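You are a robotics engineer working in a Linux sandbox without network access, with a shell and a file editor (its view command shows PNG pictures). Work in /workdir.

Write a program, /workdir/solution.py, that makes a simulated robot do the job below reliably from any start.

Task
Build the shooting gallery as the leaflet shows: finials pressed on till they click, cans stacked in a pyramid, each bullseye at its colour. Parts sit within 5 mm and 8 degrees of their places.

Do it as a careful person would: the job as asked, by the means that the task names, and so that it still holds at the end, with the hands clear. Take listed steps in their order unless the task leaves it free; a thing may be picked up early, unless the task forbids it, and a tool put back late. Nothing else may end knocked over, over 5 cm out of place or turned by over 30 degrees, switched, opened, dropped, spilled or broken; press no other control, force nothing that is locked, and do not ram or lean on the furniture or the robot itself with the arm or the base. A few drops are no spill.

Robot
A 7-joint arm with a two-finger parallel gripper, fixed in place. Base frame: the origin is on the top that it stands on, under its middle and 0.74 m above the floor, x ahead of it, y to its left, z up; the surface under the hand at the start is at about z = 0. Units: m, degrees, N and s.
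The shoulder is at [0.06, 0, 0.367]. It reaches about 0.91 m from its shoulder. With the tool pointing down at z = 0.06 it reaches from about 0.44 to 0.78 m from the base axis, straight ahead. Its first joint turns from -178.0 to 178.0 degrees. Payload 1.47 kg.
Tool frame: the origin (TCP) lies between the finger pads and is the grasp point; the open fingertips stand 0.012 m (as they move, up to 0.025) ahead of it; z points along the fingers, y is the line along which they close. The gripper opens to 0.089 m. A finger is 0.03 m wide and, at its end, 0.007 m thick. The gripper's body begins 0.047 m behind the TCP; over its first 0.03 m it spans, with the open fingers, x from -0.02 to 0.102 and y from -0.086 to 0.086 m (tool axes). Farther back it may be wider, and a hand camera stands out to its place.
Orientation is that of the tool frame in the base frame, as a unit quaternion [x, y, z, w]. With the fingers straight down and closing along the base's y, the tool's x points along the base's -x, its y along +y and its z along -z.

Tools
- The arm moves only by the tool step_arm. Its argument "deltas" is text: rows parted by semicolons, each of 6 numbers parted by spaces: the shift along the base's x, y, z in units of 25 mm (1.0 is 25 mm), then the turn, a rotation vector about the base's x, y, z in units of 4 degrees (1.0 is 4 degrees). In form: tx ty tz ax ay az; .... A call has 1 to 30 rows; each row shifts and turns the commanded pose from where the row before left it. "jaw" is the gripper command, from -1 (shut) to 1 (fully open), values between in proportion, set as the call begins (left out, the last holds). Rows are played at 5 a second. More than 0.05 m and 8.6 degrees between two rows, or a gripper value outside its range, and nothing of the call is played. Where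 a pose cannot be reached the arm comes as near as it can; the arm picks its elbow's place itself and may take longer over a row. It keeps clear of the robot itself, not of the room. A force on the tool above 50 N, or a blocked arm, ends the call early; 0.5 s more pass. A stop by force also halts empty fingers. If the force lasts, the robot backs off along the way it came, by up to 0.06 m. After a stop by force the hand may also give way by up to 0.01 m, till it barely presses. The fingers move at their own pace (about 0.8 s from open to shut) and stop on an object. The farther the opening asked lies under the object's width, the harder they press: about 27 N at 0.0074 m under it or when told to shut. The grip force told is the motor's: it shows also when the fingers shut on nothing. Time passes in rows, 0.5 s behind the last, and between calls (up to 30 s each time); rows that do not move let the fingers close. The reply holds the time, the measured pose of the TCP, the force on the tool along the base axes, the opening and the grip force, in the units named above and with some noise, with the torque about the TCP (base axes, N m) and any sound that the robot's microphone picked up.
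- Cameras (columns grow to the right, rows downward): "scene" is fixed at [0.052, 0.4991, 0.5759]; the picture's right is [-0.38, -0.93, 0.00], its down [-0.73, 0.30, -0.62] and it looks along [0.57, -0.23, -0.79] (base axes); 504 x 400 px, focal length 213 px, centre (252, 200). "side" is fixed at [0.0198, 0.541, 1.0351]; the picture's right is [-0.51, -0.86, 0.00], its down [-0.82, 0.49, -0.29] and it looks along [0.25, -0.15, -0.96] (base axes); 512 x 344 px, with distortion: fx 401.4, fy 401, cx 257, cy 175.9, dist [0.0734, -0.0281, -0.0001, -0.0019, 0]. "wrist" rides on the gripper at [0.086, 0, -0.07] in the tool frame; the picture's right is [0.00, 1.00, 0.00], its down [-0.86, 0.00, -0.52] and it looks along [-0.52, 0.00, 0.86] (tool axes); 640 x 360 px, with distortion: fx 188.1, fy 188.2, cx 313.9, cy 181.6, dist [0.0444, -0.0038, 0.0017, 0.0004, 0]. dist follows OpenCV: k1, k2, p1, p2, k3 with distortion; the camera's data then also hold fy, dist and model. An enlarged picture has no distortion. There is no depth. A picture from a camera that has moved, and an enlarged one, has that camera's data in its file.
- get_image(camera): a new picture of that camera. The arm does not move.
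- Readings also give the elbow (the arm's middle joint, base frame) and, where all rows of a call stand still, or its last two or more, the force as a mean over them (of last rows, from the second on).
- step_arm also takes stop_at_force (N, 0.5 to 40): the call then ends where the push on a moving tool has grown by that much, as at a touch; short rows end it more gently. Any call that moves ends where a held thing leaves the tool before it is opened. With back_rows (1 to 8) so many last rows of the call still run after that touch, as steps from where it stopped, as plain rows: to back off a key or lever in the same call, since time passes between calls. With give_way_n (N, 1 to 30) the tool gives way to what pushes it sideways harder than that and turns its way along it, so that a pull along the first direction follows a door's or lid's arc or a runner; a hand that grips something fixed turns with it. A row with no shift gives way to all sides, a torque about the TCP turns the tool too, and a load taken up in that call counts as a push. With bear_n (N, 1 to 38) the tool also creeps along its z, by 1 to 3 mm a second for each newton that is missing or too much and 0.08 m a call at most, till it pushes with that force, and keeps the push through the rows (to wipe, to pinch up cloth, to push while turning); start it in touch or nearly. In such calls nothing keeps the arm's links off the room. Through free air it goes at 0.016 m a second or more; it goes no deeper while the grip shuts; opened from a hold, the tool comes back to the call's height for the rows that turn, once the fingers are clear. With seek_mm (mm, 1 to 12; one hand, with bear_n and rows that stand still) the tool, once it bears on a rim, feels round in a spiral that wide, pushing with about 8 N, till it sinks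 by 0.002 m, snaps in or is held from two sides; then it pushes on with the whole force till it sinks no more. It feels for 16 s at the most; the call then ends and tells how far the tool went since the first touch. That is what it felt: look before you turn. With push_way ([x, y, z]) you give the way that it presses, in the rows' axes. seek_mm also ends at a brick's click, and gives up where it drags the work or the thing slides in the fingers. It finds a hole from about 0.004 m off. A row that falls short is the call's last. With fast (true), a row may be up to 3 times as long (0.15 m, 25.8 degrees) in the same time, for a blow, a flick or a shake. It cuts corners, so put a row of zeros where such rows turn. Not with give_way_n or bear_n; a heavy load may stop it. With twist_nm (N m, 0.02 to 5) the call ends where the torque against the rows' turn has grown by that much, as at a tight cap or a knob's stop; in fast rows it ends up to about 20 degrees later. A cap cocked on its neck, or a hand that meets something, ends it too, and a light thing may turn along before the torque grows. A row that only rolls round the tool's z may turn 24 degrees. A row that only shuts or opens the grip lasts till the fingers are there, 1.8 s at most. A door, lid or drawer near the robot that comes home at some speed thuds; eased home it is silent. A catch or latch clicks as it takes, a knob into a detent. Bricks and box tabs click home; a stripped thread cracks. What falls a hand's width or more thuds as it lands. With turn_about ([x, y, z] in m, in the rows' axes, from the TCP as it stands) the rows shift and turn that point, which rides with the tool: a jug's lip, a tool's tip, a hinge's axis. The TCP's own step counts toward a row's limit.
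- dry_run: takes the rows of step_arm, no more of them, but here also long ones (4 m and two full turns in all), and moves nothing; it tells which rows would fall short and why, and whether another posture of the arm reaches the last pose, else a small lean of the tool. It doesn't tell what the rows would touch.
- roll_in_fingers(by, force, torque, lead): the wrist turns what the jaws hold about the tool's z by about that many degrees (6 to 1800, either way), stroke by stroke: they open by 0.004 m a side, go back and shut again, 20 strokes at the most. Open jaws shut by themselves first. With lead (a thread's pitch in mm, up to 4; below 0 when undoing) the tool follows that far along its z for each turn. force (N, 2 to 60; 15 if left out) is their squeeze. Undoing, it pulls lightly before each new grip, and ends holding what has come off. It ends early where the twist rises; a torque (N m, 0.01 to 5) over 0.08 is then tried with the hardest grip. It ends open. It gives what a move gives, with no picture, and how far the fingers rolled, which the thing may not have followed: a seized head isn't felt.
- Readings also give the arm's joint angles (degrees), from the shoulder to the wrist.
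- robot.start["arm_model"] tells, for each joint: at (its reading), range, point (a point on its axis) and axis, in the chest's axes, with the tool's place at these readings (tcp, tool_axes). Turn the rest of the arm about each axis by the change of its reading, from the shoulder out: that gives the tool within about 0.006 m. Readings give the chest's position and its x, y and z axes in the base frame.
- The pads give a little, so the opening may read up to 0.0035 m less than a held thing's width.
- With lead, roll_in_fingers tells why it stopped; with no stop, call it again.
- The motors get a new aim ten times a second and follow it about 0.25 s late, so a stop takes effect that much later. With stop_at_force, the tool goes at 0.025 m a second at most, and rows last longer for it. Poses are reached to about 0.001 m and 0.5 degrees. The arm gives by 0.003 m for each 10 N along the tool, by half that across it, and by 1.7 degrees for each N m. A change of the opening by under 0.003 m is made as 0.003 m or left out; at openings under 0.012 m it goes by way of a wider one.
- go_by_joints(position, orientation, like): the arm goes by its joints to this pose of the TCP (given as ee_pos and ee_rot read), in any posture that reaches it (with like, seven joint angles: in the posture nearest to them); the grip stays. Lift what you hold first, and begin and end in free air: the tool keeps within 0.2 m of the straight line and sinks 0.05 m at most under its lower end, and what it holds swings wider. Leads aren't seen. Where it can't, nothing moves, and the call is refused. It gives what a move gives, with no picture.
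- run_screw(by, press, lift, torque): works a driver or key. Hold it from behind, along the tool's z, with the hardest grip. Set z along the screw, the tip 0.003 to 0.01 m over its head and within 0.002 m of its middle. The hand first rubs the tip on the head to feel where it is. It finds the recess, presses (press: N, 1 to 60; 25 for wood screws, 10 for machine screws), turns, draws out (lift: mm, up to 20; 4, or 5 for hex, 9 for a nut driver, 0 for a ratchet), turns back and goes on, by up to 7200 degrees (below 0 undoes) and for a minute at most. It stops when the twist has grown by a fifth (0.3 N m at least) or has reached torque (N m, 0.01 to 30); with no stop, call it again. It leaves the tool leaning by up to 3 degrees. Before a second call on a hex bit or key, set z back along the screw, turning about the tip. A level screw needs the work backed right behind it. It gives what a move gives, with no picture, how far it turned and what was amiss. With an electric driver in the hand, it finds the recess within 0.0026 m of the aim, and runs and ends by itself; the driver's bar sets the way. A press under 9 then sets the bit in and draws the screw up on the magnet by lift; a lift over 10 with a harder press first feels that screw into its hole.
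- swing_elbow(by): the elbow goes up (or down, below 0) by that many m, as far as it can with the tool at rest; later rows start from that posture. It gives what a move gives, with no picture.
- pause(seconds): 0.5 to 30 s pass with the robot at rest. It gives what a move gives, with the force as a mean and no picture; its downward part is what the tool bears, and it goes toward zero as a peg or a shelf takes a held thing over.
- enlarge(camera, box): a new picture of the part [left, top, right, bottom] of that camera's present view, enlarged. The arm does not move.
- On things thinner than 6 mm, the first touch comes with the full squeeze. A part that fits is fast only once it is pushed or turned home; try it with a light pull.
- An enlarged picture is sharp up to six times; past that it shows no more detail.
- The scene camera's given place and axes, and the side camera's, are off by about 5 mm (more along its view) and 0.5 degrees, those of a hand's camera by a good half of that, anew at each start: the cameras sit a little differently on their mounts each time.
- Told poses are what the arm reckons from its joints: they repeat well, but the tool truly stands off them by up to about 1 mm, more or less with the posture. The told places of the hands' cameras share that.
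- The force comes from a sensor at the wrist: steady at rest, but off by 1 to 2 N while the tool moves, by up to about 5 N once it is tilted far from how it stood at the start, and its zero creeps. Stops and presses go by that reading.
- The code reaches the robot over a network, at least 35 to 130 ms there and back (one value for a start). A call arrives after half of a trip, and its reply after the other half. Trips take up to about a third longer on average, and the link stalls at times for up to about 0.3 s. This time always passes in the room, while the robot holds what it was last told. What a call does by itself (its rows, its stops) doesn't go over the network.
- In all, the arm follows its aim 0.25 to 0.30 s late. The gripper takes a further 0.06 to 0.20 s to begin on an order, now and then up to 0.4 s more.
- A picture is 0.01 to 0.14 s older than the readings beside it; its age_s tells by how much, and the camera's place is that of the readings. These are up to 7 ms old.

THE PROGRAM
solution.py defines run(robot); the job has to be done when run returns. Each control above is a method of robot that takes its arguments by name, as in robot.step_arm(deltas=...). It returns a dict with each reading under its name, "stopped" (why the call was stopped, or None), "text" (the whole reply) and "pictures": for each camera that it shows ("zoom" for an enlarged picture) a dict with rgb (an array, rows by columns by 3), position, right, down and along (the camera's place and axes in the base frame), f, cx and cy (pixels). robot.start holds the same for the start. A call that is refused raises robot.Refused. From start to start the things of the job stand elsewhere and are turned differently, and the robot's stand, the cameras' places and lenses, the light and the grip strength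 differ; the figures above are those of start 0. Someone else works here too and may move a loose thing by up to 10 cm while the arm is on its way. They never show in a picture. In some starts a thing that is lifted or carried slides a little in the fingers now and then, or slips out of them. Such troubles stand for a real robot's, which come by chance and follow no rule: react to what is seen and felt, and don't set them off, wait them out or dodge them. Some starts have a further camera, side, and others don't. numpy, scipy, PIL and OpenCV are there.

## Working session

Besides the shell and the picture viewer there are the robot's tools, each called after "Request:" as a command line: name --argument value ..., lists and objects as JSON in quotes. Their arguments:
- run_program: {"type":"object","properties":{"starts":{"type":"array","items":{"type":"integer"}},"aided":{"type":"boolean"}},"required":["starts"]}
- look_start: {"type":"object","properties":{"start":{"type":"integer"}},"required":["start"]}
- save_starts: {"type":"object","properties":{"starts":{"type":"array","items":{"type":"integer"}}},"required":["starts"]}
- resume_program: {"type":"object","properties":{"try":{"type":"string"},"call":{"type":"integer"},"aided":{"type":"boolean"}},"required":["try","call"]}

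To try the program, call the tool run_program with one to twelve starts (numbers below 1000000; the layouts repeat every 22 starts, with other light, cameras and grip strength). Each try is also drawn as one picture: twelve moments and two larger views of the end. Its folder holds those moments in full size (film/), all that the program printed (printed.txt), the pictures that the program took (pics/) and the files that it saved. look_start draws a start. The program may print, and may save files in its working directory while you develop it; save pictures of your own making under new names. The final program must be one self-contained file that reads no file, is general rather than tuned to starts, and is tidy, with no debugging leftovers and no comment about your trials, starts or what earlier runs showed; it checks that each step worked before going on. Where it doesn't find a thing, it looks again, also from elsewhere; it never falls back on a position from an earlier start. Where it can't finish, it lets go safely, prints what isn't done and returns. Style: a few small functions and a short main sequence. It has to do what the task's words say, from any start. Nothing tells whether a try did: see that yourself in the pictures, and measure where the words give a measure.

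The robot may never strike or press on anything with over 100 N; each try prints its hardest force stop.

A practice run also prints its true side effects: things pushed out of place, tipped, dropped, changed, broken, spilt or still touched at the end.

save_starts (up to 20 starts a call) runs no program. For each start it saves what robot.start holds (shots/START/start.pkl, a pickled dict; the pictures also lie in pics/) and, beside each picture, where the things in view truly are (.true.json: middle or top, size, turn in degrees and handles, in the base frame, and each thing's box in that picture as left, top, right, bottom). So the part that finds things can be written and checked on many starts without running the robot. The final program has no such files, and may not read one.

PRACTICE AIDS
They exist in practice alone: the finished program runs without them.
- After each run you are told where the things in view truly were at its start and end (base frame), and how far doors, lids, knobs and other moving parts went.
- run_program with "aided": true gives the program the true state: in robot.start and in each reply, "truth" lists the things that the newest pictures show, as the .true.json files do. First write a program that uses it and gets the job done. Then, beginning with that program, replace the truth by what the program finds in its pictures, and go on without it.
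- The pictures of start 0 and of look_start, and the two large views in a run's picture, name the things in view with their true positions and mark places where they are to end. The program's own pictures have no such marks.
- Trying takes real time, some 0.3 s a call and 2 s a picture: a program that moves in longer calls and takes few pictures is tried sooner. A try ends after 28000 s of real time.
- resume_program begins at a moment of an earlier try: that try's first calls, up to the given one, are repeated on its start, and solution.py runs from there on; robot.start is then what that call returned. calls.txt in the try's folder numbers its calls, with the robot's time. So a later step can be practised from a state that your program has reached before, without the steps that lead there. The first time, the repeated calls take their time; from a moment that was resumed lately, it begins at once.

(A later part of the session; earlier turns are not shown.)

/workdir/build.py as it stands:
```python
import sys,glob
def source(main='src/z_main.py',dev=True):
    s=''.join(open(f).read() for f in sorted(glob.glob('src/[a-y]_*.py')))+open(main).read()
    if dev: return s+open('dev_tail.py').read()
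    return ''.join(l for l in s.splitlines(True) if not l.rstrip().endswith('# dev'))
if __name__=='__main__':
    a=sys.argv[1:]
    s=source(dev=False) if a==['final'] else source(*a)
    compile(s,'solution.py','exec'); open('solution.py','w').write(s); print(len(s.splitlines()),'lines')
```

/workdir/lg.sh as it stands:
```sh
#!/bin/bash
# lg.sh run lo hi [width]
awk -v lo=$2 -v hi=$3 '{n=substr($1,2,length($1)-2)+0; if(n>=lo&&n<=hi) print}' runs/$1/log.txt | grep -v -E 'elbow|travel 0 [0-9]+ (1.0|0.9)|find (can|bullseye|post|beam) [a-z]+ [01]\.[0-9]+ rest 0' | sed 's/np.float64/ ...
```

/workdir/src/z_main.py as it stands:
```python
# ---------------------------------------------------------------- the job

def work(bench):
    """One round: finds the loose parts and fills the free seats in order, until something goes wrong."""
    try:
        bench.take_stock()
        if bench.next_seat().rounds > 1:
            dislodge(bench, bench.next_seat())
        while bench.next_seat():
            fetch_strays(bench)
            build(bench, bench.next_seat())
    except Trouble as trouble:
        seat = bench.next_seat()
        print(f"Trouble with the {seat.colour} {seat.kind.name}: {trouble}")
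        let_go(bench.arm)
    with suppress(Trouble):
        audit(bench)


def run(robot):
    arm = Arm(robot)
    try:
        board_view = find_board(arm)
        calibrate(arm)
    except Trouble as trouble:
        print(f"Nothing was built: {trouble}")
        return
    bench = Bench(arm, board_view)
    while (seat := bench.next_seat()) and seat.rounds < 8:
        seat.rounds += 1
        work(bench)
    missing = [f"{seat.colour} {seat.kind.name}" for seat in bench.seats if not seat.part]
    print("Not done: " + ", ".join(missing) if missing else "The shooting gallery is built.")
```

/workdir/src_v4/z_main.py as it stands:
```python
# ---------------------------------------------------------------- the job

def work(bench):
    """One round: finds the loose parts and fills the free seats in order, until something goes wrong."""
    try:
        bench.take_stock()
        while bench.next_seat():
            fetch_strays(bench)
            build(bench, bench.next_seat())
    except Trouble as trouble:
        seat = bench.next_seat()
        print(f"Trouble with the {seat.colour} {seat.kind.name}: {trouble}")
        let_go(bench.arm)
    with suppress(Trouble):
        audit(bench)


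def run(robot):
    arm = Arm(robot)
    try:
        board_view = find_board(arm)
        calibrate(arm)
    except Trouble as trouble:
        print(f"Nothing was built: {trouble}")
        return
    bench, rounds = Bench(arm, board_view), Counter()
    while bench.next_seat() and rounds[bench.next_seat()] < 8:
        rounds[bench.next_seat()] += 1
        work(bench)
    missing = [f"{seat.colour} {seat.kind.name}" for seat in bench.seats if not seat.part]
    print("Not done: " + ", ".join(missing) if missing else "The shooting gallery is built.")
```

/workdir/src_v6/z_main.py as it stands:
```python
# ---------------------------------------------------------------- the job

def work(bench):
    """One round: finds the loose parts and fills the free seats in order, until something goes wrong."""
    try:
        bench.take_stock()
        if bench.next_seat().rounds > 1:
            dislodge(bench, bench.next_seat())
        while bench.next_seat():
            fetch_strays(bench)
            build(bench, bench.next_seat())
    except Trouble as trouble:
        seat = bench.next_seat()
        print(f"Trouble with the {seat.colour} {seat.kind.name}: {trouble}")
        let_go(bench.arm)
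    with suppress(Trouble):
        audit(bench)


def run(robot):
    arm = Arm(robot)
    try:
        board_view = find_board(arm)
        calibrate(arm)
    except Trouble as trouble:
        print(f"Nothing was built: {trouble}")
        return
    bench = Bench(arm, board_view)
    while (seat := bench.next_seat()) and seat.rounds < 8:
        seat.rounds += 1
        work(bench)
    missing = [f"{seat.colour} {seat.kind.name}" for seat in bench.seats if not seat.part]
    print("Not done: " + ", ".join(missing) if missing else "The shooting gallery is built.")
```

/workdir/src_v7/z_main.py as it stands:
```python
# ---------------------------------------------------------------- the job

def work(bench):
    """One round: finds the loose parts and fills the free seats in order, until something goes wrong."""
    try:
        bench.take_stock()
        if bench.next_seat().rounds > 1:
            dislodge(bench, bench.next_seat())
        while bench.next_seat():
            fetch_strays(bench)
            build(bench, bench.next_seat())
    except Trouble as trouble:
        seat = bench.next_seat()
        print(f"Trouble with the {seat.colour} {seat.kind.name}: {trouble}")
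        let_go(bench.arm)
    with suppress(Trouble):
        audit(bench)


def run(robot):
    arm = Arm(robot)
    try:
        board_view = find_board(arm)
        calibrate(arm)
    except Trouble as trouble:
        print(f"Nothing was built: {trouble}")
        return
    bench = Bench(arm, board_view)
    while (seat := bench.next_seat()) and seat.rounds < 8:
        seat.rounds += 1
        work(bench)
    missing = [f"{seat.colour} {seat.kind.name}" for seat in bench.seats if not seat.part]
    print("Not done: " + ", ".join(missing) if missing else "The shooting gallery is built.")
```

```bash
cd /workdir && ls runs/035_start141 && head -c 1500 runs/035_start141/calls.txt && ls runs/035_start141/pics | head -5 && ls runs/035_start141/pics | wc -l; grep -n -i "snap\|stopped" runs/035_start141/calls.txt | head
```

```text
calls.txt
film
film.png
pics
printed.txt
solution.py
1 1.2 s step_arm
2 4.9 s go_by_joints
3 5.0 s get_image
4 7.5 s step_arm
5 8.6 s go_by_joints
6 8.6 s get_image
7 12.3 s step_arm
8 13.4 s go_by_joints
9 14.6 s step_arm
10 14.7 s enlarge
11 14.9 s enlarge
12 18.3 s step_arm
13 19.5 s step_arm
14 19.6 s enlarge
15 19.8 s enlarge
16 23.3 s step_arm
17 24.7 s go_by_joints
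18 25.9 s step_arm
19 26.0 s enlarge
20 26.1 s enlarge
21 32.9 s step_arm
22 34.5 s step_arm
23 35.5 s go_by_joints
24 41.3 s step_arm
25 42.4 s go_by_joints
26 43.5 s go_by_joints
27 44.4 s go_by_joints
28 45.6 s step_arm
29 45.7 s enlarge
30 45.8 s get_image
31 51.4 s step_arm
32 52.5 s go_by_joints
33 53.6 s go_by_joints
34 54.5 s go_by_joints
35 55.7 s step_arm
36 55.8 s enlarge
37 55.9 s get_image
38 59.1 s step_arm
39 60.2 s go_by_joints
40 61.5 s step_arm
41 61.6 s enlarge
42 61.7 s get_image
43 67.3 s step_arm
44 68.6 s go_by_joints
45 69.6 s go_by_joints
46 70.8 s step_arm
47 70.9 s enlarge
48 71.0 s get_image
49 76.6 s step_arm
50 77.8 s step_arm
51 77.9 s enlarge
52 78.1 s get_image
53 81.2 s step_arm
54 82.3 s step_arm
55 82.4 s enlarge
56 82.5 s get_image
57 85.5 s step_arm
58 86.7 s step_arm
59 86.8 s enlarge
60 86.9 s get_image
61 89.9 s step_arm
62 91.1 s step_arm
63 91.2 s enlarge
64 91.3 s get_image
65 125.3 s step_arm
66 126.5 s step_arm
67 126.6 s enlarge
68 126.7 s get_image
69 130.7 s step_arm
70 133.7 s step_arm
71 134.9 s go_by_joints
72 136.1 s step_arm
73 136.2 s enlarge
74 136.3 s get_image
75 139.3 s step_arm
76 140.6 s go_by_joints000_scene.json
000_scene.png
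000_side.json
000_side.png
000_wrist.json
440
```

View /workdir/runs/035_start141/film.png

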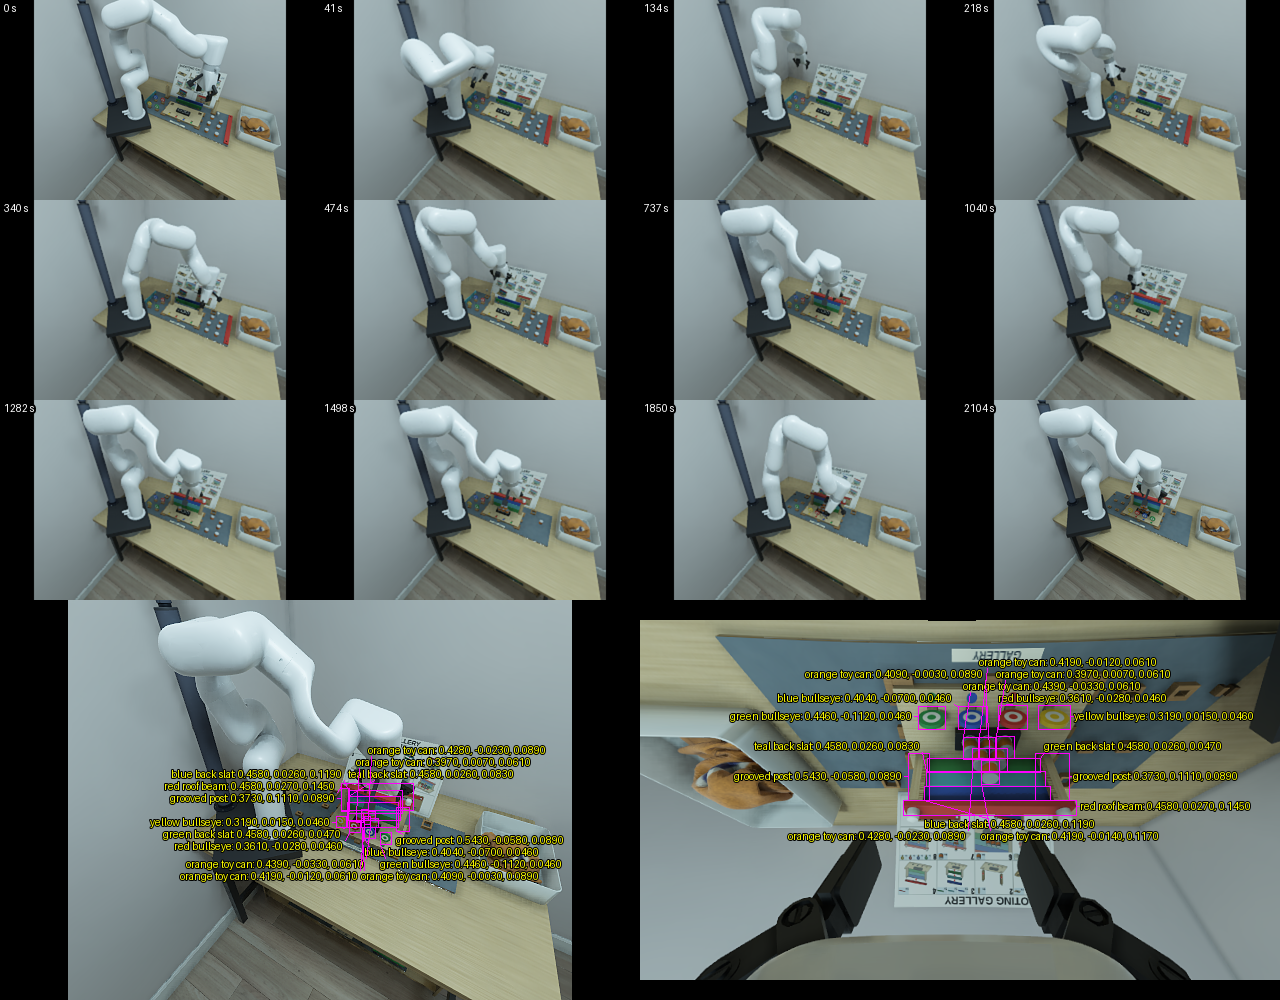

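```bash
cd /workdir && python3 build.py
```

```text
1959 lines
```

Request:
run_program --starts '[141,143]'

```text
start 141: the program ran to its end; ended at 4335 s after 2274 calls; force stops 4, the hardest at 52 N; side effects: none; picture: runs/036_start141/film.png
truly, at the start (base frame, m): grooved post middle [0.366, 0.232, 0.086], turned -45.0 degrees; grooved post middle [0.663, -0.065, 0.086], turned 135.0 degrees; green back slat middle [0.506, 0.074, 0.029], turned -45.0 degrees; teal back slat middle [0.2, 0.243, 0.029], turned 45.0 degrees; blue back slat middle [0.534, 0.103, 0.029], turned -45.0 degrees; red roof beam middle [0.674, -0.231, 0.017], turned 45.0 degrees; yellow bullseye middle [0.179, 0.136, 0.043], turned -45.0 degrees; red bullseye middle [0.301, 0.156, 0.043], turned -45.0 degrees; blue bullseye middle [0.25, 0.207, 0.043], turned -45.0 degrees; green bullseye middle [0.23, 0.086, 0.043], turned -45.0 degrees; orange toy can middle [0.615, -0.117, 0.025], turned -101.0 degrees; orange toy can middle [0.65, -0.175, 0.025], turned -82.0 degrees; orange toy can middle [0.556, -0.163, 0.025], turned -45.0 degrees; orange toy can middle [0.602, -0.209, 0.025], turned -45.0 degrees; orange toy can middle [0.506, -0.212, 0.025], turned -45.0 degrees; orange toy can middle [0.553, -0.259, 0.025], turned -45.0 degrees
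truly, at the end (base frame, m): grooved post middle [0.374, 0.109, 0.089], turned -45.0 degrees; grooved post middle [0.597, -0.001, 0.033], turned 144.0 degrees; green back slat middle [0.457, 0.025, 0.047], turned -46.0 degrees; teal back slat middle [0.44, 0.009, 0.076], turned -58.0 degrees; blue back slat middle [0.474, 0.047, 0.076], turned -30.0 degrees; red roof beam middle [0.459, 0.03, 0.114], turned -43.0 degrees; yellow bullseye middle [0.179, 0.136, 0.043], turned -45.0 degrees; red bullseye middle [0.301, 0.156, 0.043], turned -45.0 degrees; blue bullseye middle [0.25, 0.207, 0.043], turned -45.0 degrees; green bullseye middle [0.23, 0.086, 0.043], turned -45.0 degrees; orange toy can middle [0.626, -0.122, 0.025], turned -90.0 degrees; orange toy can middle [0.652, -0.177, 0.025], turned -82.0 degrees; orange toy can middle [0.556, -0.163, 0.025], turned -45.0 degrees; orange toy can middle [0.602, -0.209, 0.025], turned -45.0 degrees; orange toy can middle [0.506, -0.212, 0.025], turned -45.0 degrees; orange toy can middle [0.553, -0.259, 0.025], turned -45.0 degrees
[234] Trouble with the blue slat: it does not go in
[372] Trouble with the red beam: it does not go in
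[484] Trouble with the red beam: it does not go in
[586] Trouble with the red beam: it does not go in
[695] Trouble with the red beam: it does not go in
[802] Trouble with the red beam: it does not go in
[882] Trouble with the red beam: it is not where it should be
[1006] Trouble with the red beam: there is no free way for the hand
[1055] Trouble with the red beam: it is not where it should be
[1206] Trouble with the white finial: the fingers did not get round it
[1389] Trouble with the white finial: it does not click
[1461] Trouble with the white finial: it does not click
[1587] Trouble with the white finial: it does not click
[1658] Trouble with the white finial: it does not click
[1729] Trouble with the white finial: it does not click
[1828] Trouble with the white finial: it does not click
[1897] Trouble with the white finial: it does not click
[2154] Trouble with the white finial: it does not click
[2272] Trouble with the white finial: it does not click
[2274] Not done: white finial, orange can, orange can, orange can, orange can, orange can, orange can, yellow bullseye, red bullseye, blue bullseye, green bullseye
calls 2274 pictures 585 real s 3120

start 143: the program ran to its end; ended at 1771 s after 923 calls; force stops 0; side effects: none; picture: runs/036_start143/film.png
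truly, at the start (base frame, m): grooved post middle [0.423, 0.605, 0.086], turned -90.0 degrees; grooved post middle [0.423, 0.185, 0.086], turned 90.0 degrees; green back slat middle [0.41, 0.395, 0.029], turned -90.0 degrees; teal back slat middle [0.313, 0.73, 0.029], turned 0.0 degrees; blue back slat middle [0.45, 0.395, 0.029], turned -90.0 degrees; red roof beam middle [0.313, 0.06, 0.017], turned 0.0 degrees; yellow bullseye middle [0.223, 0.67, 0.043], turned -90.0 degrees; red bullseye middle [0.323, 0.598, 0.043], turned -90.0 degrees; blue bullseye middle [0.323, 0.67, 0.043], turned -90.0 degrees; green bullseye middle [0.223, 0.598, 0.043], turned -90.0 degrees; orange toy can middle [0.368, 0.199, 0.025], turned -94.0 degrees; orange toy can middle [0.32, 0.165, 0.025], turned 46.0 degrees; orange toy can middle [0.275, 0.213, 0.025], turned -141.0 degrees; orange toy can middle [0.293, 0.104, 0.025], turned 72.0 degrees; orange toy can middle [0.208, 0.192, 0.025], turned -90.0 degrees; orange toy can middle [0.208, 0.126, 0.025], turned -90.0 degrees
truly, at the end (base frame, m): grooved post middle [0.342, 0.275, 0.089], turned 90.0 degrees; grooved post middle [0.342, 0.515, 0.089], turned -90.0 degrees; green back slat middle [0.342, 0.395, 0.047], turned -90.0 degrees; teal back slat middle [0.342, 0.395, 0.083], turned 90.0 degrees; blue back slat middle [0.342, 0.396, 0.119], turned -90.0 degrees; red roof beam middle [0.342, 0.395, 0.145], turned 90.0 degrees; yellow bullseye middle [0.236, 0.485, 0.046], turned -88.0 degrees; red bullseye middle [0.236, 0.425, 0.046], turned -90.0 degrees; blue bullseye middle [0.236, 0.365, 0.046], turned -90.0 degrees; green bullseye middle [0.237, 0.305, 0.046], turned -90.0 degrees; orange toy can middle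 [0.287, 0.395, 0.061], turned 36.0 degrees; orange toy can middle [0.286, 0.381, 0.089], turned 66.0 degrees; orange toy can middle [0.287, 0.367, 0.061], turned 149.0 degrees; orange toy can middle [0.286, 0.395, 0.117], turned 52.0 degrees; orange toy can middle [0.286, 0.425, 0.061], turned -49.0 degrees; orange toy can middle [0.286, 0.41, 0.089], turned 0.0 degrees
[69] Trouble with the wood post: the arm was stopped in row 7: the held thing left the tool
[218] Trouble with the wood post: the fingers did not get round it
[328] Trouble with the green slat: the arm was stopped in row 12: the held thing left the tool
[923] The shooting gallery is built.
calls 923 pictures 194 real s 1123
```

```bash
cd /workdir; ./lg.sh 036_start141 0 380 200 | grep -vE "travel|elbow|leaflet|find " | head -110
```

```text
[2] untwisted [-29. -13. 3. 124. 1. 69. -1.] 4.9
[6] board scene [-15. 15. 0. 0. 0. 180.] [-14.13 15.78 -3. 0. -0. 179.95] 0.9405405405405406
[21] calibrated [ 3.2 1.51 -5.24 -0.16 -0.07 -0.03 2.56 -1.72 3.39 0.03] rms 0.09648706128265525 kit [419.42 -12.17 11.4 -0. -0. -45.02]
[63] plan post wood rest 0 cost 0.0 grip [ 0. 0. 90. 0. 0. 90.] pick [-210. 135. 90.] yaw 90 tilt 0 roll 0 117 seat
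[70] sight post [-0.17 0.56 0.04 -0. 0. 0.1 ] 0.84 [0.74 0.74] 0
[74] closed 24.0 [ 0.33 -0.12 -0. ] [0.8, 0.3, 0.1] [-0.03, 0.04, 0.01] 28.0
[75] lifted 24.0 [0.0, 0.3, -0.8] [-0.04, 0.0, 0.0]
[79] in hand [-0.14 -0.1 -0.21 0.11 0.09 -0.04] [0.8, 0.77, 0.78]
[79] site [-0.17 0.1 -0. ] 0.66
[81] lined up [-0.22 0.21 0.24 0.01 0.14 0.16]
[82] lowered [ 0.35 0.6 0.24 -0.08 -0.07 -0.35] [-0.2, 0.1, 0.8] [-0.01, 0.01, 0.01] 24.0
[90] sight post [ 0.16 0.55 -0.48 0.34 0.01 -0.91] 0.82 [0.63] 0
[90] RESULT post wood [-0. 0.65 -0.49 0.34 0.01 -0.91]
[90] plan post wood rest 0 cost 0.1 grip [ 0. 0. 89.8 0. 0. 180. ] pick [210. 135. 90.] yaw 0 tilt 0 roll 0 116 seat
[94] sight post [ 0.27 0.08 0.14 0. -0. -0.02] 0.93 [0.78 0.77] 0
[101] closed 28.2 [-0.58 0.53 0.39] [-0.1, 0.0, -0.1] [0.0, 0.06, 0.0] 27.6
[102] lifted 28.2 [0.3, -0.2, -1.5] [0.03, 0.04, 0.02]
[106] in hand [-0.29 0.6 -0.41 0.47 0.05 0. ] [0.9, 0.9, 0.91]
[106] site [-0.06 0.01 -0.01] 0.71
[108] lined up [ 0.14 -0.1 0.28 0.11 0.02 -0.15]
[109] lowered [ 0.58 0.3 0.08 -0.08 0.19 -0.15] [0.1, -0.2, 0.7] [-0.01, 0.07, 0.0] 28.2
[116] sight post [ 0.39 0.11 -0.51 -0.24 0.01 -0.89] 0.77 [0.65] 0
[116] RESULT post wood [ 0.33 0.11 -0.52 -0.24 0.01 -0.89]
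[116] plan slat green rest 0 cost 0.9 grip [ 20.1 0. 8.2 0. -10. 0. ] pick [ 21. 122. 9.] yaw 0 tilt 10 roll 0 216 seat
[123] sight slat [-0.08 0.08 0.01 0. -0. -0.05] 0.9 [] 0
[127] closed 6.1 [ 0.01 -0.39 -0.07] [0.3, -0.8, 0.0] [0.04, 0.08, 0.05] 27.4
[128] lifted 6.1 [0.1, -0.4, -0.3] [0.07, 0.01, 0.02]
[132] in hand [-0.03 -0.09 -1.23 0.01 -0. 0. ] [0.76, 0.76, 0.86]
[136] lined up [ 0.21 -0.69 0.22 0.06 -0.03 0.19]
[137] lowered [ 0.64 -0.72 -0.38 0.05 -0.04 0.29] [0.1, -0.2, 1.5] [-0.12, -0.01, -0.04] 6.1
[145] sight slat [-0.01 0.18 0.44 2.02 -0.12 0.07] 1.0 [] 0
[145] RESULT slat green [-0.01 0.18 0.44 2.02 -0.12 0.07]
[145] plan slat teal rest 0 cost 1.1 grip [20. 0. 6.8 0. -5. 0. ] pick [-335. 43. 8.] yaw 90 tilt 5 roll 0 61 seat
[152] sight slat [-0.17 2.71 0.04 -0. 0. 0.05] 0.83 [] 0
[159] closed 6.1 [0.6 1.28 0.66] [-0.3, 0.3, 0.1] [0.09, 0.08, 0.01] 26.9
[160] lifted 6.1 [0.5, -0.3, -0.3] [0.05, 0.06, 0.01]
[164] in hand [-0.12 -0.26 -0.59 -0.24 -0.03 -0.05] [0.79, 0.79, 0.77]
[167] lined up [-0.01 -0.09 -0.21 0.34 0.26 0.18]
[168] lowered [ 1.15 -0.35 0.06 -0.1 -0.18 0.01] [0.4, -0.6, 1.1] [0.02, 0.04, -0.01] 6.1
[176] sight slat [ 0. -0.01 -0.04 0.22 -0.11 -0.03] 0.87 [] 0
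[176] RESULT slat teal [ 0. -0.01 -0.04 0.22 -0.11 -0.03]
[176] plan slat blue rest 0 cost 0.7 grip [20. 0. 5.5 0. 0. 0. ] pick [ 21. 162. 6.] yaw 0 tilt 0 roll 0 220 seat
[182] sight slat [ 0.52 0.19 -0.11 0. -0. -0.04] 0.97 [] 0
[187] closed 6.1 [-0.1 -0.17 0.22] [0.3, -0.5, 0.1] [0.09, 0.02, 0.04] 26.7
[188] lifted 6.1 [0.5, -0.6, -0.3] [0.09, 0.07, 0.0]
[192] in hand [ 0.02 -0.87 -0.36 0.19 0.03 -0.55] [0.55, 0.48, 0.64]
[194] lined up [ 0.22 0.29 -0.25 0.13 -0.12 0.06]
[195] lowered [ 0.85 1.1 32.82 -0.2 -0.51 0.06] [0.6, -0.5, -0.4] [0.11, 0.04, -0.03] 6.4
[198] in hand [ 4.34 -0.24 -11.82 0.77 -12.12 0.9 ] [0.58, 0.65, 0.75]
[202] lined up [-0.13 -0.64 0.4 0.19 0.15 0.19]
[203] lowered [ 2.72 2.82 15.17 0.95 -0.12 -0.76] [2.8, -1.7, -1.4] [0.16, -0.02, -0.16] 6.4
[206] in hand [-0.06 -0.34 -0.49 -0. -0.04 0.51] [0.7, 0.69, 0.69]
[208] lined up [ 0.24 -0.25 -0.11 -0.01 0.06 -0.15]
[209] lowered [ 1.18 1.79 13.17 0.55 -0.2 -0.57] [3.2, -1.3, -1.3] [0.12, -0.17, -0.23] 6.7
[212] in hand [-1.08 1.27 -0.53 -0.73 -5.03 -2. ] [0.35, 0.4, 0.52]
[215] lined up [ 0.11 -0.02 -0.02 -0.15 -0.05 -0.17]
[216] lowered [ 0.35 -0.03 33.81 -0.28 0.02 -0.04] [3.4, -0.7, -1.7] [0.18, -0.2, -0.38] 6.7
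[219] in hand [-0.05 0.18 0.15 -0.02 0. -0.07] [0.46, 0.43, 0.53]
[221] lined up [-0.01 0.19 0.14 0.14 0.19 -0.02]
[222] lowered [ 0.54 0.89 29.37 0.29 -0.34 -0.52] [1.1, 0.9, -1.0] [0.22, -0.06, -0.24] 6.4
[225] in hand [ 4.95 0.5 -14.26 0.11 -8.37 -0.89] [0.44, 0.52, 0.59]
[229] lined up [-0.57 0.52 -0.37 -0.08 0.01 -0.04]
[230] lowered [ 0.05 0.52 42.3 0.06 -0.05 -0.07] [0.2, -1.0, 0.9] [0.19, -0.01, -0.08] 6.1
[234] Trouble with the blue slat: it does not go in
[280] plan slat blue rest 0 cost 0.7 grip [20. 0. 5.5 0. 0. 0. ] pick [ 15. 161. 5.] yaw 0 tilt 0 roll 0 223 seat
[285] sight slat [ 0.36 0.08 0.09 0. -0. -0.06] 0.98 [] 0
[292] closed 6.1 [-0.83 -0.1 0.62] [1.0, -0.3, 0.5] [0.07, 0.09, 0.01] 27.0
[293] lifted 6.1 [0.5, -0.5, -0.1] [0.07, 0.06, 0.0]
[297] in hand [ 0.1 -0.11 1.38 -0.08 -0.03 -0.12] [0.85, 0.85, 0.84]
[298] lined up [ 0.2 -0.02 -0.02 -0.24 -0.22 -0.02]
[299] lowered [ 0.98 1.09 1.48 0.14 0.06 -0.02] [0.0, 0.0, 1.2] [-0.02, 0.03, 0.01] 6.1
[306] sight slat [-0. 0.26 0.66 2.11 -0.06 0.17] 1.0 [] 0
[306] RESULT slat blue [-0. 0.26 0.66 2.11 -0.06 0.17]
[306] plan beam red rest 0 cost 1.7 grip [-70. 0. 3.7 0. -5. 0. ] pick [336. -46. 4.] yaw 90 tilt 5 roll 0 93 seat
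[312] sight beam [-0.39 0.81 0.13 0. 0. -0.03] 0.97 [] 0
[319] closed 28.2 [-0.23 -0.55 0.78] [0.3, -0.4, 0.5] [0.03, 0.08, 0.01] 28.3
[320] lifted 28.2 [0.1, -0.6, -0.5] [0.06, 0.04, 0.02]
[326] in hand [-0.02 0.19 -0.03 -0. -0.2 0.16] [0.86, 0.87, 0.87]
[330] lined up [ 0.36 -0.3 -0.75 -0.3 0.2 -0.41]
[331] lowered [ 0.62 0.02 9.6 -0.16 -0.48 -0.04] [-0.1, -0.2, 1.1] [-0.08, -0.13, -0.01] 28.2
[334] in hand [ 0.51 -0.23 10.6 -0.07 -8.08 -0.17] [0.21, 0.83, 0.84]
[336] lined up [-0.18 -0.11 -0.3 -0.16 0.28 0.01]
[337] lowered [-0.27 -0.02 7.97 0.2 0.3 0. ] [0.2, -0.2, 1.3] [0.08, 0.07, -0.01] 28.2
[340] in hand [ 0.05 -0.01 11.64 -0.04 -8.96 0.01] [0.08, 0.82, 0.82]
[344] lined up [ 0.35 -0.71 -0.45 0.34 0.25 -0.08]
[345] lowered [ 0.21 0.06 8.39 -0.03 -0.04 0.01] [0.4, 0.0, 1.3] [0.04, 0.04, 0.02] 28.2
[348] in hand [ 0.19 -0.02 11.1 -0.04 -8.31 -0.02] [0.23, 0.89, 0.86]
[352] lined up [ 0.02 -0.36 -0.15 0.02 -0.04 0.04]
[353] lowered [ 0.07 -0.01 8.36 -0.01 0.32 0.05] [0.0, -0.1, 1.0] [-0.13, -0.12, 0.0] 28.2
[356] in hand [ 0.2 0.07 10.56 0. -8.53 0.06] [0.02, 0.97, 0.95]
[358] lined up [-0.19 -0.25 -0.23 -0.13 -0.26 0.05]
[359] lowered [-0.95 -0.19 9.15 -0.05 0.05 -0.12] [0.3, -0.6, 1.6] [-0.11, -0.15, 0.01] 28.2
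[362] in hand [ 0.09 0.02 10.29 -0.06 -8.45 0.01] [0.0, 0.94, 0.94]
[366] lined up [ 0.57 0.14 1.86 0.07 -0.56 -0. ]
[367] lowered [ 3.18 1.63 28. 0.24 -2.57 -0.06] [1.1, 0.0, 0.4] [-0.08, 0.05, 0.09] 28.2
[372] Trouble with the red beam: it does not go in
```

```bash
cd /workdir; ls; cat lg.sh; wc -l src/*.py
```

```text
ba.py
build.py
cache
cal0.npy
chk.sh
data
dev_tail.py
dv.py
ed.py
final_a.py
geo.py
lg.sh
lib0.py
mo.py
mont.py
ov.py
pics
pk.py
rp.py
runs
shots
solution.py
src
src_v1
src_v2
src_v3
src_v4
src_v5
src_v6
src_v7
start0
t.py
t10.py
t11.py
t12.py
t13.py
t14.py
t15.py
t16.py
t17.py
t18.py
t19.py
t2.py
t20.py
t21.py
t22.py
t23.py
t24.py
t25.py
t26.py
t27.py
t28.py
t29.py
t3.py
t30.py
t31.py
t32.py
t33.py
t34.py
t35.py
t36.py
t37.py
t38.py
t39.py
t4.py
t40.py
t41.py
t42.py
t43.py
t44.py
t45.py
t46.py
t47.py
t48.py
t49.py
t5.py
t6.py
t7.py
t8.py
t9.py
top.py
tr.py
v
x
#!/bin/bash
# lg.sh run lo hi [width]
awk -v lo=$2 -v hi=$3 '{n=substr($1,2,length($1)-2)+0; if(n>=lo&&n<=hi) print}' runs/$1/log.txt | grep -v -E 'elbow|travel 0 [0-9]+ (1.0|0.9)|find (can|bullseye|post|beam) [a-z]+ [01]\.[0-9]+ rest 0' | sed 's/np.float64//g; s/  */ /g' | cut -c1-${4:-170}
  165 src/a_geometry.py
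  217 src/b_vision.py
  304 src/c_kit.py
  208 src/d_arm.py
  111 src/e_setup.py
  155 src/g_search.py
  212 src/h_bench.py
  272 src/i_plan.py
  235 src/j_steps.py
   33 src/z_main.py
 1912 total
```

```bash
cd /workdir; cat src/j_steps.py src/z_main.py
```

```text
# ---------------------------------------------------------------- the steps

SLIDES = [(0.3, 0.3, 2, 0.2, 0.2, 0.2), (1, 0.3, 7, 0.3, 3, 0.3), (5, 0.5, 8, 1, 9, 1)]
FRONT = at(0, -220, 300) @ turn(z=-90) @ turn(y=25) @ at(*-MOUNT[:3, 3])


def sight(bench, part, spread, others=()):
    """Looks closely at a part and corrects its pose. The other poses are tried if the known ones fit poorly."""
    kind, views = part.kind, bench.look(part.kind.cloud(part.pose), part)

    def fitted(pose):
        rest = kind.rest(pose)
        twist = min(rest.yaws.step / 3, 12) if len(rest.yaws) > 1 else 0
        return fit(views, rest.shapes, pose, [*spread, twist], kind.stance(pose))

    back_to_front = [part.pose @ turn(z=180)] if kind is POST else []
    fits = [fitted(pose) for pose in (part.pose, *part.rivals, *back_to_front)]
    if max(quality for _, quality in fits) < 0.8:
        fits += map(fitted, others)
    best = np.argmax([quality + 0.03 * (number == 0) for number, (_, quality) in enumerate(fits)])
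    pose, quality = fits.pop(best)
    print('sight', kind.name, difference(part.pose, pose), round(quality, 2), np.array(sorted(q for _, q in fits)[::-1][:4]), kind.rests.index(kind.rest(pose))); _shot(views, kind.rest(pose).shapes, pose)  # dev
    if quality < 0.45 and shown(views, kind.rest(pose).shapes, pose):
        raise Trouble("it is not where it should be")
    part.pose, part.rivals = pose, [other for other, worth in fits if worth > 0.8 * quality][:4]


def above(hand, part):
    """The hand pose drawn back until the fingers are clear of the part."""
    way = way_out(hand)
    return at(*way * max(HOVER, ((part.kind.cloud(part.pose) - hand[:3, 3]) @ way).max() + 12)) @ hand


def approach(bench, planner):
    """Brings the open hand over the part that the planner chooses. Returns a plan that fits what is seen from there."""
    for _ in range(12):
        plan = planner()
        part, before = plan.part, plan.part.pose
        print('plan', part.kind.name, part.colour, 'rest', part.kind.rests.index(part.kind.rest(before)), 'cost', round(plan.cost, 1), 'grip', difference(np.eye(4), plan.grip).round(1), 'pick', plan.pick[:3, 3].round(), 'yaw', round(heading(plan.pick[:, 0])), 'tilt', round(tilt(plan.pick)), 'roll', round(np.degrees(plan.pick[2, 1])), round(bench.arm.spare(plan.pick)), 'seat' if plan.seat in bench.seats else plan.seat.pose[:3, 3])  # dev
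        bench.travel(above(plan.pick, part), plan.width + plan.slack)
        sight(bench, part, [4, 4, 0.5, 0, 0], part.kind.ways(before) if part.kind in (FINIAL, CAN) else ())
        plan.pick = part.pose @ inv(before) @ plan.pick
        if norm(part.kind.cloud(part.pose) - part.kind.cloud(before), axis=1).max() < 4:
            if bench.arm.reaches(plan.pick):
                return plan
            bench.failed_picks.append(plan.pick)
    raise Trouble("the arm cannot reach it")


def pick(bench, plan):
    """Grips the part and lifts it off, or out of its guides. Returns its pose in the hand."""
    arm, offset = bench.arm, plan.part.pose[:3, 3] - plan.seat.pose[:3, 3]
    must(arm.move(at(*-5 * way_out(plan.pick)) @ above(plan.pick, plan.part)))
    if not arm.move(plan.pick, 5, stop_at_force=6):
        arm.settle(plan.pick, [0, 0, 0])
    x, y, z = (inv(arm.hand) @ plan.pick)[:3, 3]
    if norm([x, y, z]) > 3:
        raise Trouble("the fingers did not get round it")
    arm.open_to(0)
    print('closed', round(arm.opening, 1), np.array([x, y, z]), arm.reading['wrist_force'], arm.reading['torque'], arm.reading['finger_force'])  # dev
    if not arm.holds(plan.width):
        raise Trouble("the jaws did not close on it")
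    guided = plan.seat.depth - offset[2] if norm(offset[:2]) < 10 else 0
    must(arm.move(at(z=18 + max(guided, 0)) @ plan.pick, 5))
    print('lifted', round(arm.opening, 1), arm.reading['wrist_force'], arm.reading['torque'])  # dev
    if not arm.holds(plan.width):
        raise Trouble("it slipped out of the fingers")
    return at(x, 0, z) @ inv(plan.grip)


def aim(bench, part, held, seat):
    """Measures the part in the hand, where it may have slid, and its seat. Returns both poses."""
    kind, shapes = part.kind, part.kind.rest(seat.pose).shapes
    points = np.concatenate([kind.cloud(bench.arm.hand @ held), *(shape.points for shape in seat.shapes)])
    views = bench.look(points, part)
    hand = views[0].hand if views else bench.arm.hand
    pivot = at(*apply(hand, [0, 0, 8])) @ turn(z=heading(hand[:, 1]) - 90)
    fits = [fit(views, shapes, hand @ held, spread, pivot) for spread in SLIDES]
    pose, quality = fits[np.argmax([quality - 0.06 * number for number, (_, quality) in enumerate(fits)])]
    print('in hand', difference(hand @ held, pose), [round(float(q), 2) for _, q in fits]); _shot(views, shapes, pose)  # dev
    if quality < 0.4 and shown(views, shapes, pose) and seat in bench.seats:
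        raise Trouble("it cannot be made out in the hand")
    for view in views:
        view.blockers += [solid.put(pose) for solid in kind.solids]
    shift, quality = fit(views, seat.shapes, np.eye(4), [1.2, 1.2, 0.3, 0, 0, 0])
    seat.shapes and (print('site', shift[:3, 3], round(quality, 2)), _shot(views, seat.shapes, shift, True))  # dev
    return inv(hand) @ pose, (shift if quality > 0.5 else np.eye(4)) @ seat.pose


def lower(arm, held, goal, seat):
    """Lines the part up over its goal and lets it down till it bears. Returns whether it got there."""
    play = max(3.5, seat.depth / 10) if seat.depth else 7
    hand, height = goal @ inv(held), seat.depth + (6 if seat.depth else play + 2.5)
    must(arm.move(at(z=height) @ hand, 10, stop_at_force=10))
    arm.settle(at(z=height) @ hand, held[:3, 3])
    print('lined up', difference(at(z=height) @ goal, arm.hand @ held))  # dev
    arm.move(at(z=-play - seat.push * 0.35) @ hand, 3 if seat.depth < 30 else 5, stop_at_force=seat.push)
    print('lowered', difference(goal, arm.hand @ held), arm.reading['wrist_force'], arm.reading['torque'], round(arm.opening, 1))  # dev
    if seat.kind in (POST, BULLSEYE) and seat.depth and play < arm.hand[2, 3] - hand[2, 3] < seat.depth + 3:
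        arm.play([STILL] * 5, bear_n=seat.push, seek_mm=3, push_way=[0, 0, -1])
        print('sought', difference(goal, arm.hand @ held), arm.reading['wrist_force'], arm.reading['torque'], round(arm.opening, 1), arm.reading['text'][:400])  # dev
    return arm.hand[2, 3] - hand[2, 3] < play


def place(bench, plan, held):
    """Carries the part over its seat, lowers it until it is home, and lets go."""
    arm, part, seat = bench.arm, plan.part, plan.seat
    bench.travel(at(z=plan.drop + seat.depth + 30) @ seat.pose @ inv(held), load=(part, held))
    for x, y in ((0, 0), (0, 0), (1.2, 0), (-1.2, 0), (0, 1.2), (0, -1.2)):
        held, goal = aim(bench, part, held, seat)
        home = lower(arm, held, at(x, y, plan.drop) @ goal, seat)
        if not arm.holds(plan.width):
            raise Trouble("it slipped out of the fingers")
        if home:
            arm.open_to(release_opening(plan.width, plan.gape))
            part.pose, part.rivals = goal, []
            return must(arm.move(above(arm.hand, part), 10))
        must(arm.move(at(z=seat.depth + 30) @ goal @ inv(held), 10))
    raise Trouble("it does not go in")


def press_on(bench, part):
    """Presses on a finial with the shut fingertips, harder and harder, until it clicks."""
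    arm, hands = bench.arm, [at(*part.pose[:3, 3]) @ at(z=20) @ turned for turned in part.kind.turns]
    _, best = best_hand(bench, part, hands, 0, 0, np.inf)
    if best is None:
        raise Trouble("it cannot be reached from above")
    bench.travel(at(z=15) @ hands[best], 1)
    arm.heard = ""
    for force in (16, 24, 32, 40):
        if "snap" not in arm.heard:
            arm.move(at(z=-2 - 0.45 * force) @ hands[best], 3, stop_at_force=force)
            print('pressed', force, difference(hands[best], arm.hand), arm.reading['wrist_force'], round(arm.opening, 1), arm.heard)  # dev
    must(arm.move(at(z=HOVER) @ hands[best], 10))
    if "snap" not in arm.heard:
        raise Trouble("it does not click")


def put_back(bench, plan, held):
    """Sets a part that is still in the jaws down where it came from."""
    if bench.arm.holds(plan.width):
        bench.travel(at(z=HOVER) @ plan.pick, load=(plan.part, held))
        bench.arm.move(plan.pick, 5, stop_at_force=5)


def let_go(arm):
    """Lowers whatever is in the jaws until it bears, opens them and lifts the hand."""
    if arm.reading["finger_force"] > 8:
        if arm.opening > 3 and arm.reading["wrist_force"][2] < 2:
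            arm.move(at(z=-max(arm.hand[2, 3] - 6, 0)) @ arm.hand, 5, stop_at_force=3)
        arm.open_to(release_opening(arm.opening, 8))
    arm.move(at(*way_out(arm.hand) * np.clip(200 - arm.hand[2, 3], 0, 50)) @ arm.hand, 10, stop_at_force=15)


def sits_right(bench, part, seat, tolerance):
    """Looks at a part from the front and tells whether it is in its seat."""
    sight(bench, part, [0.6, 0.6, 3, 1, 1] if seat.depth else [4, 4, 0.4, 0, 0])
    error = difference(seat.pose, part.pose)
    print('RESULT', part.kind.name, part.colour, error)  # dev
    return norm(error[:3]) < tolerance and norm(error[3:]) < 1.5 * tolerance


def carry(bench, planner):
    """Takes a part to the place that the planner chooses. Returns the plan."""
    plan = approach(bench, planner)
    bench.failed_picks.append(plan.pick)
    held = pick(bench, plan)
    try:
        place(bench, plan, held)
    except Trouble:
        put_back(bench, plan, held)
        raise
    bench.failed_picks.pop()
    return plan


def fetch_strays(bench):
    """Brings stray finials in as soon as possible, before the gallery is in the way."""
    for part in bench.strays():
        with suppress(NoRoom):
            carry(bench, lambda: fetch_plan(bench, part))


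def drag(bench, part):
    """Bears on a part with the shut fingertips and draws it away."""
    arm, (first, last) = bench.arm, drag_plan(bench, part)
    print('drag', first[:3, 3], last[:3, 3], round(heading(first[:, 0])), round(tilt(first)))  # dev
    bench.travel(at(z=HOVER) @ first, 1)
    if arm.move(at(z=-8) @ first, 3, stop_at_force=4):
        print('touched', difference(first, arm.hand), arm.reading['wrist_force'])  # dev
        arm.move(at(*last[:3, 3] - first[:3, 3]) @ arm.hand, 2.5, bear_n=6, push_way=[0, 0, -1])
        print('dragged', difference(last, arm.hand), arm.reading['wrist_force'])  # dev
    must(arm.move(at(z=HOVER) @ arm.hand, 10))


def dislodge(bench, seat):
    """Takes or drags the seat's part out of a place where no usual grip works, and finds it anew."""
    for part in bench.loose(seat.kind, seat.colour)[:1]:
        fallen = part.kind in LONG and tilt(part.pose) > 5
        with suppress(NoRoom):
            if not (fallen and seat.rounds in (3, 5, 7)) and make_plan(bench, seat):
                return
        try:
            carry(bench, lambda: pinch_plan(bench, part))
        except NoRoom:
            drag(bench, part)
        bench.take_stock()


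def build(bench, seat):
    """Fills a seat and checks the result. A part that sits amiss is taken up again."""
    for _ in range(7):
        plan = carry(bench, lambda: make_plan(bench, seat))
        if plan.seat is not seat:
            continue
        if seat.kind is FINIAL:
            press_on(bench, plan.part)
        bench.travel(bench.arm.within_reach(FRONT, 25), WIDEST)
        if sits_right(bench, plan.part, seat, 3.5) or seat.kind is FINIAL:
            seat.part = plan.part
            return
    raise Trouble("it does not come to sit right")


def audit(bench):
    """Frees the seats of cans and bullseyes that are no longer in place."""
    seats = [seat for seat in bench.seats if seat.part and seat.kind in (CAN, BULLSEYE)]
    if seats:
        bench.travel(bench.arm.within_reach(FRONT, 25), WIDEST)
    for seat in seats:
        part, seat.part = seat.part, None
        with suppress(Trouble):
            seat.part = part if sits_right(bench, part, seat, 4.8) else None


# ---------------------------------------------------------------- the job

def work(bench):
    """One round: finds the loose parts and fills the free seats in order, until something goes wrong."""
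    try:
        bench.take_stock()
        if bench.next_seat().rounds > 1:
            dislodge(bench, bench.next_seat())
        while bench.next_seat():
            fetch_strays(bench)
            build(bench, bench.next_seat())
    except Trouble as trouble:
        seat = bench.next_seat()
        print(f"Trouble with the {seat.colour} {seat.kind.name}: {trouble}")
        let_go(bench.arm)
    with suppress(Trouble):
        audit(bench)


def run(robot):
    arm = Arm(robot)
    try:
        board_view = find_board(arm)
        calibrate(arm)
    except Trouble as trouble:
        print(f"Nothing was built: {trouble}")
        return
    bench = Bench(arm, board_view)
    while (seat := bench.next_seat()) and seat.rounds < 8:
        seat.rounds += 1
        work(bench)
    missing = [f"{seat.colour} {seat.kind.name}" for seat in bench.seats if not seat.part]
    print("Not done: " + ", ".join(missing) if missing else "The shooting gallery is built.")
```

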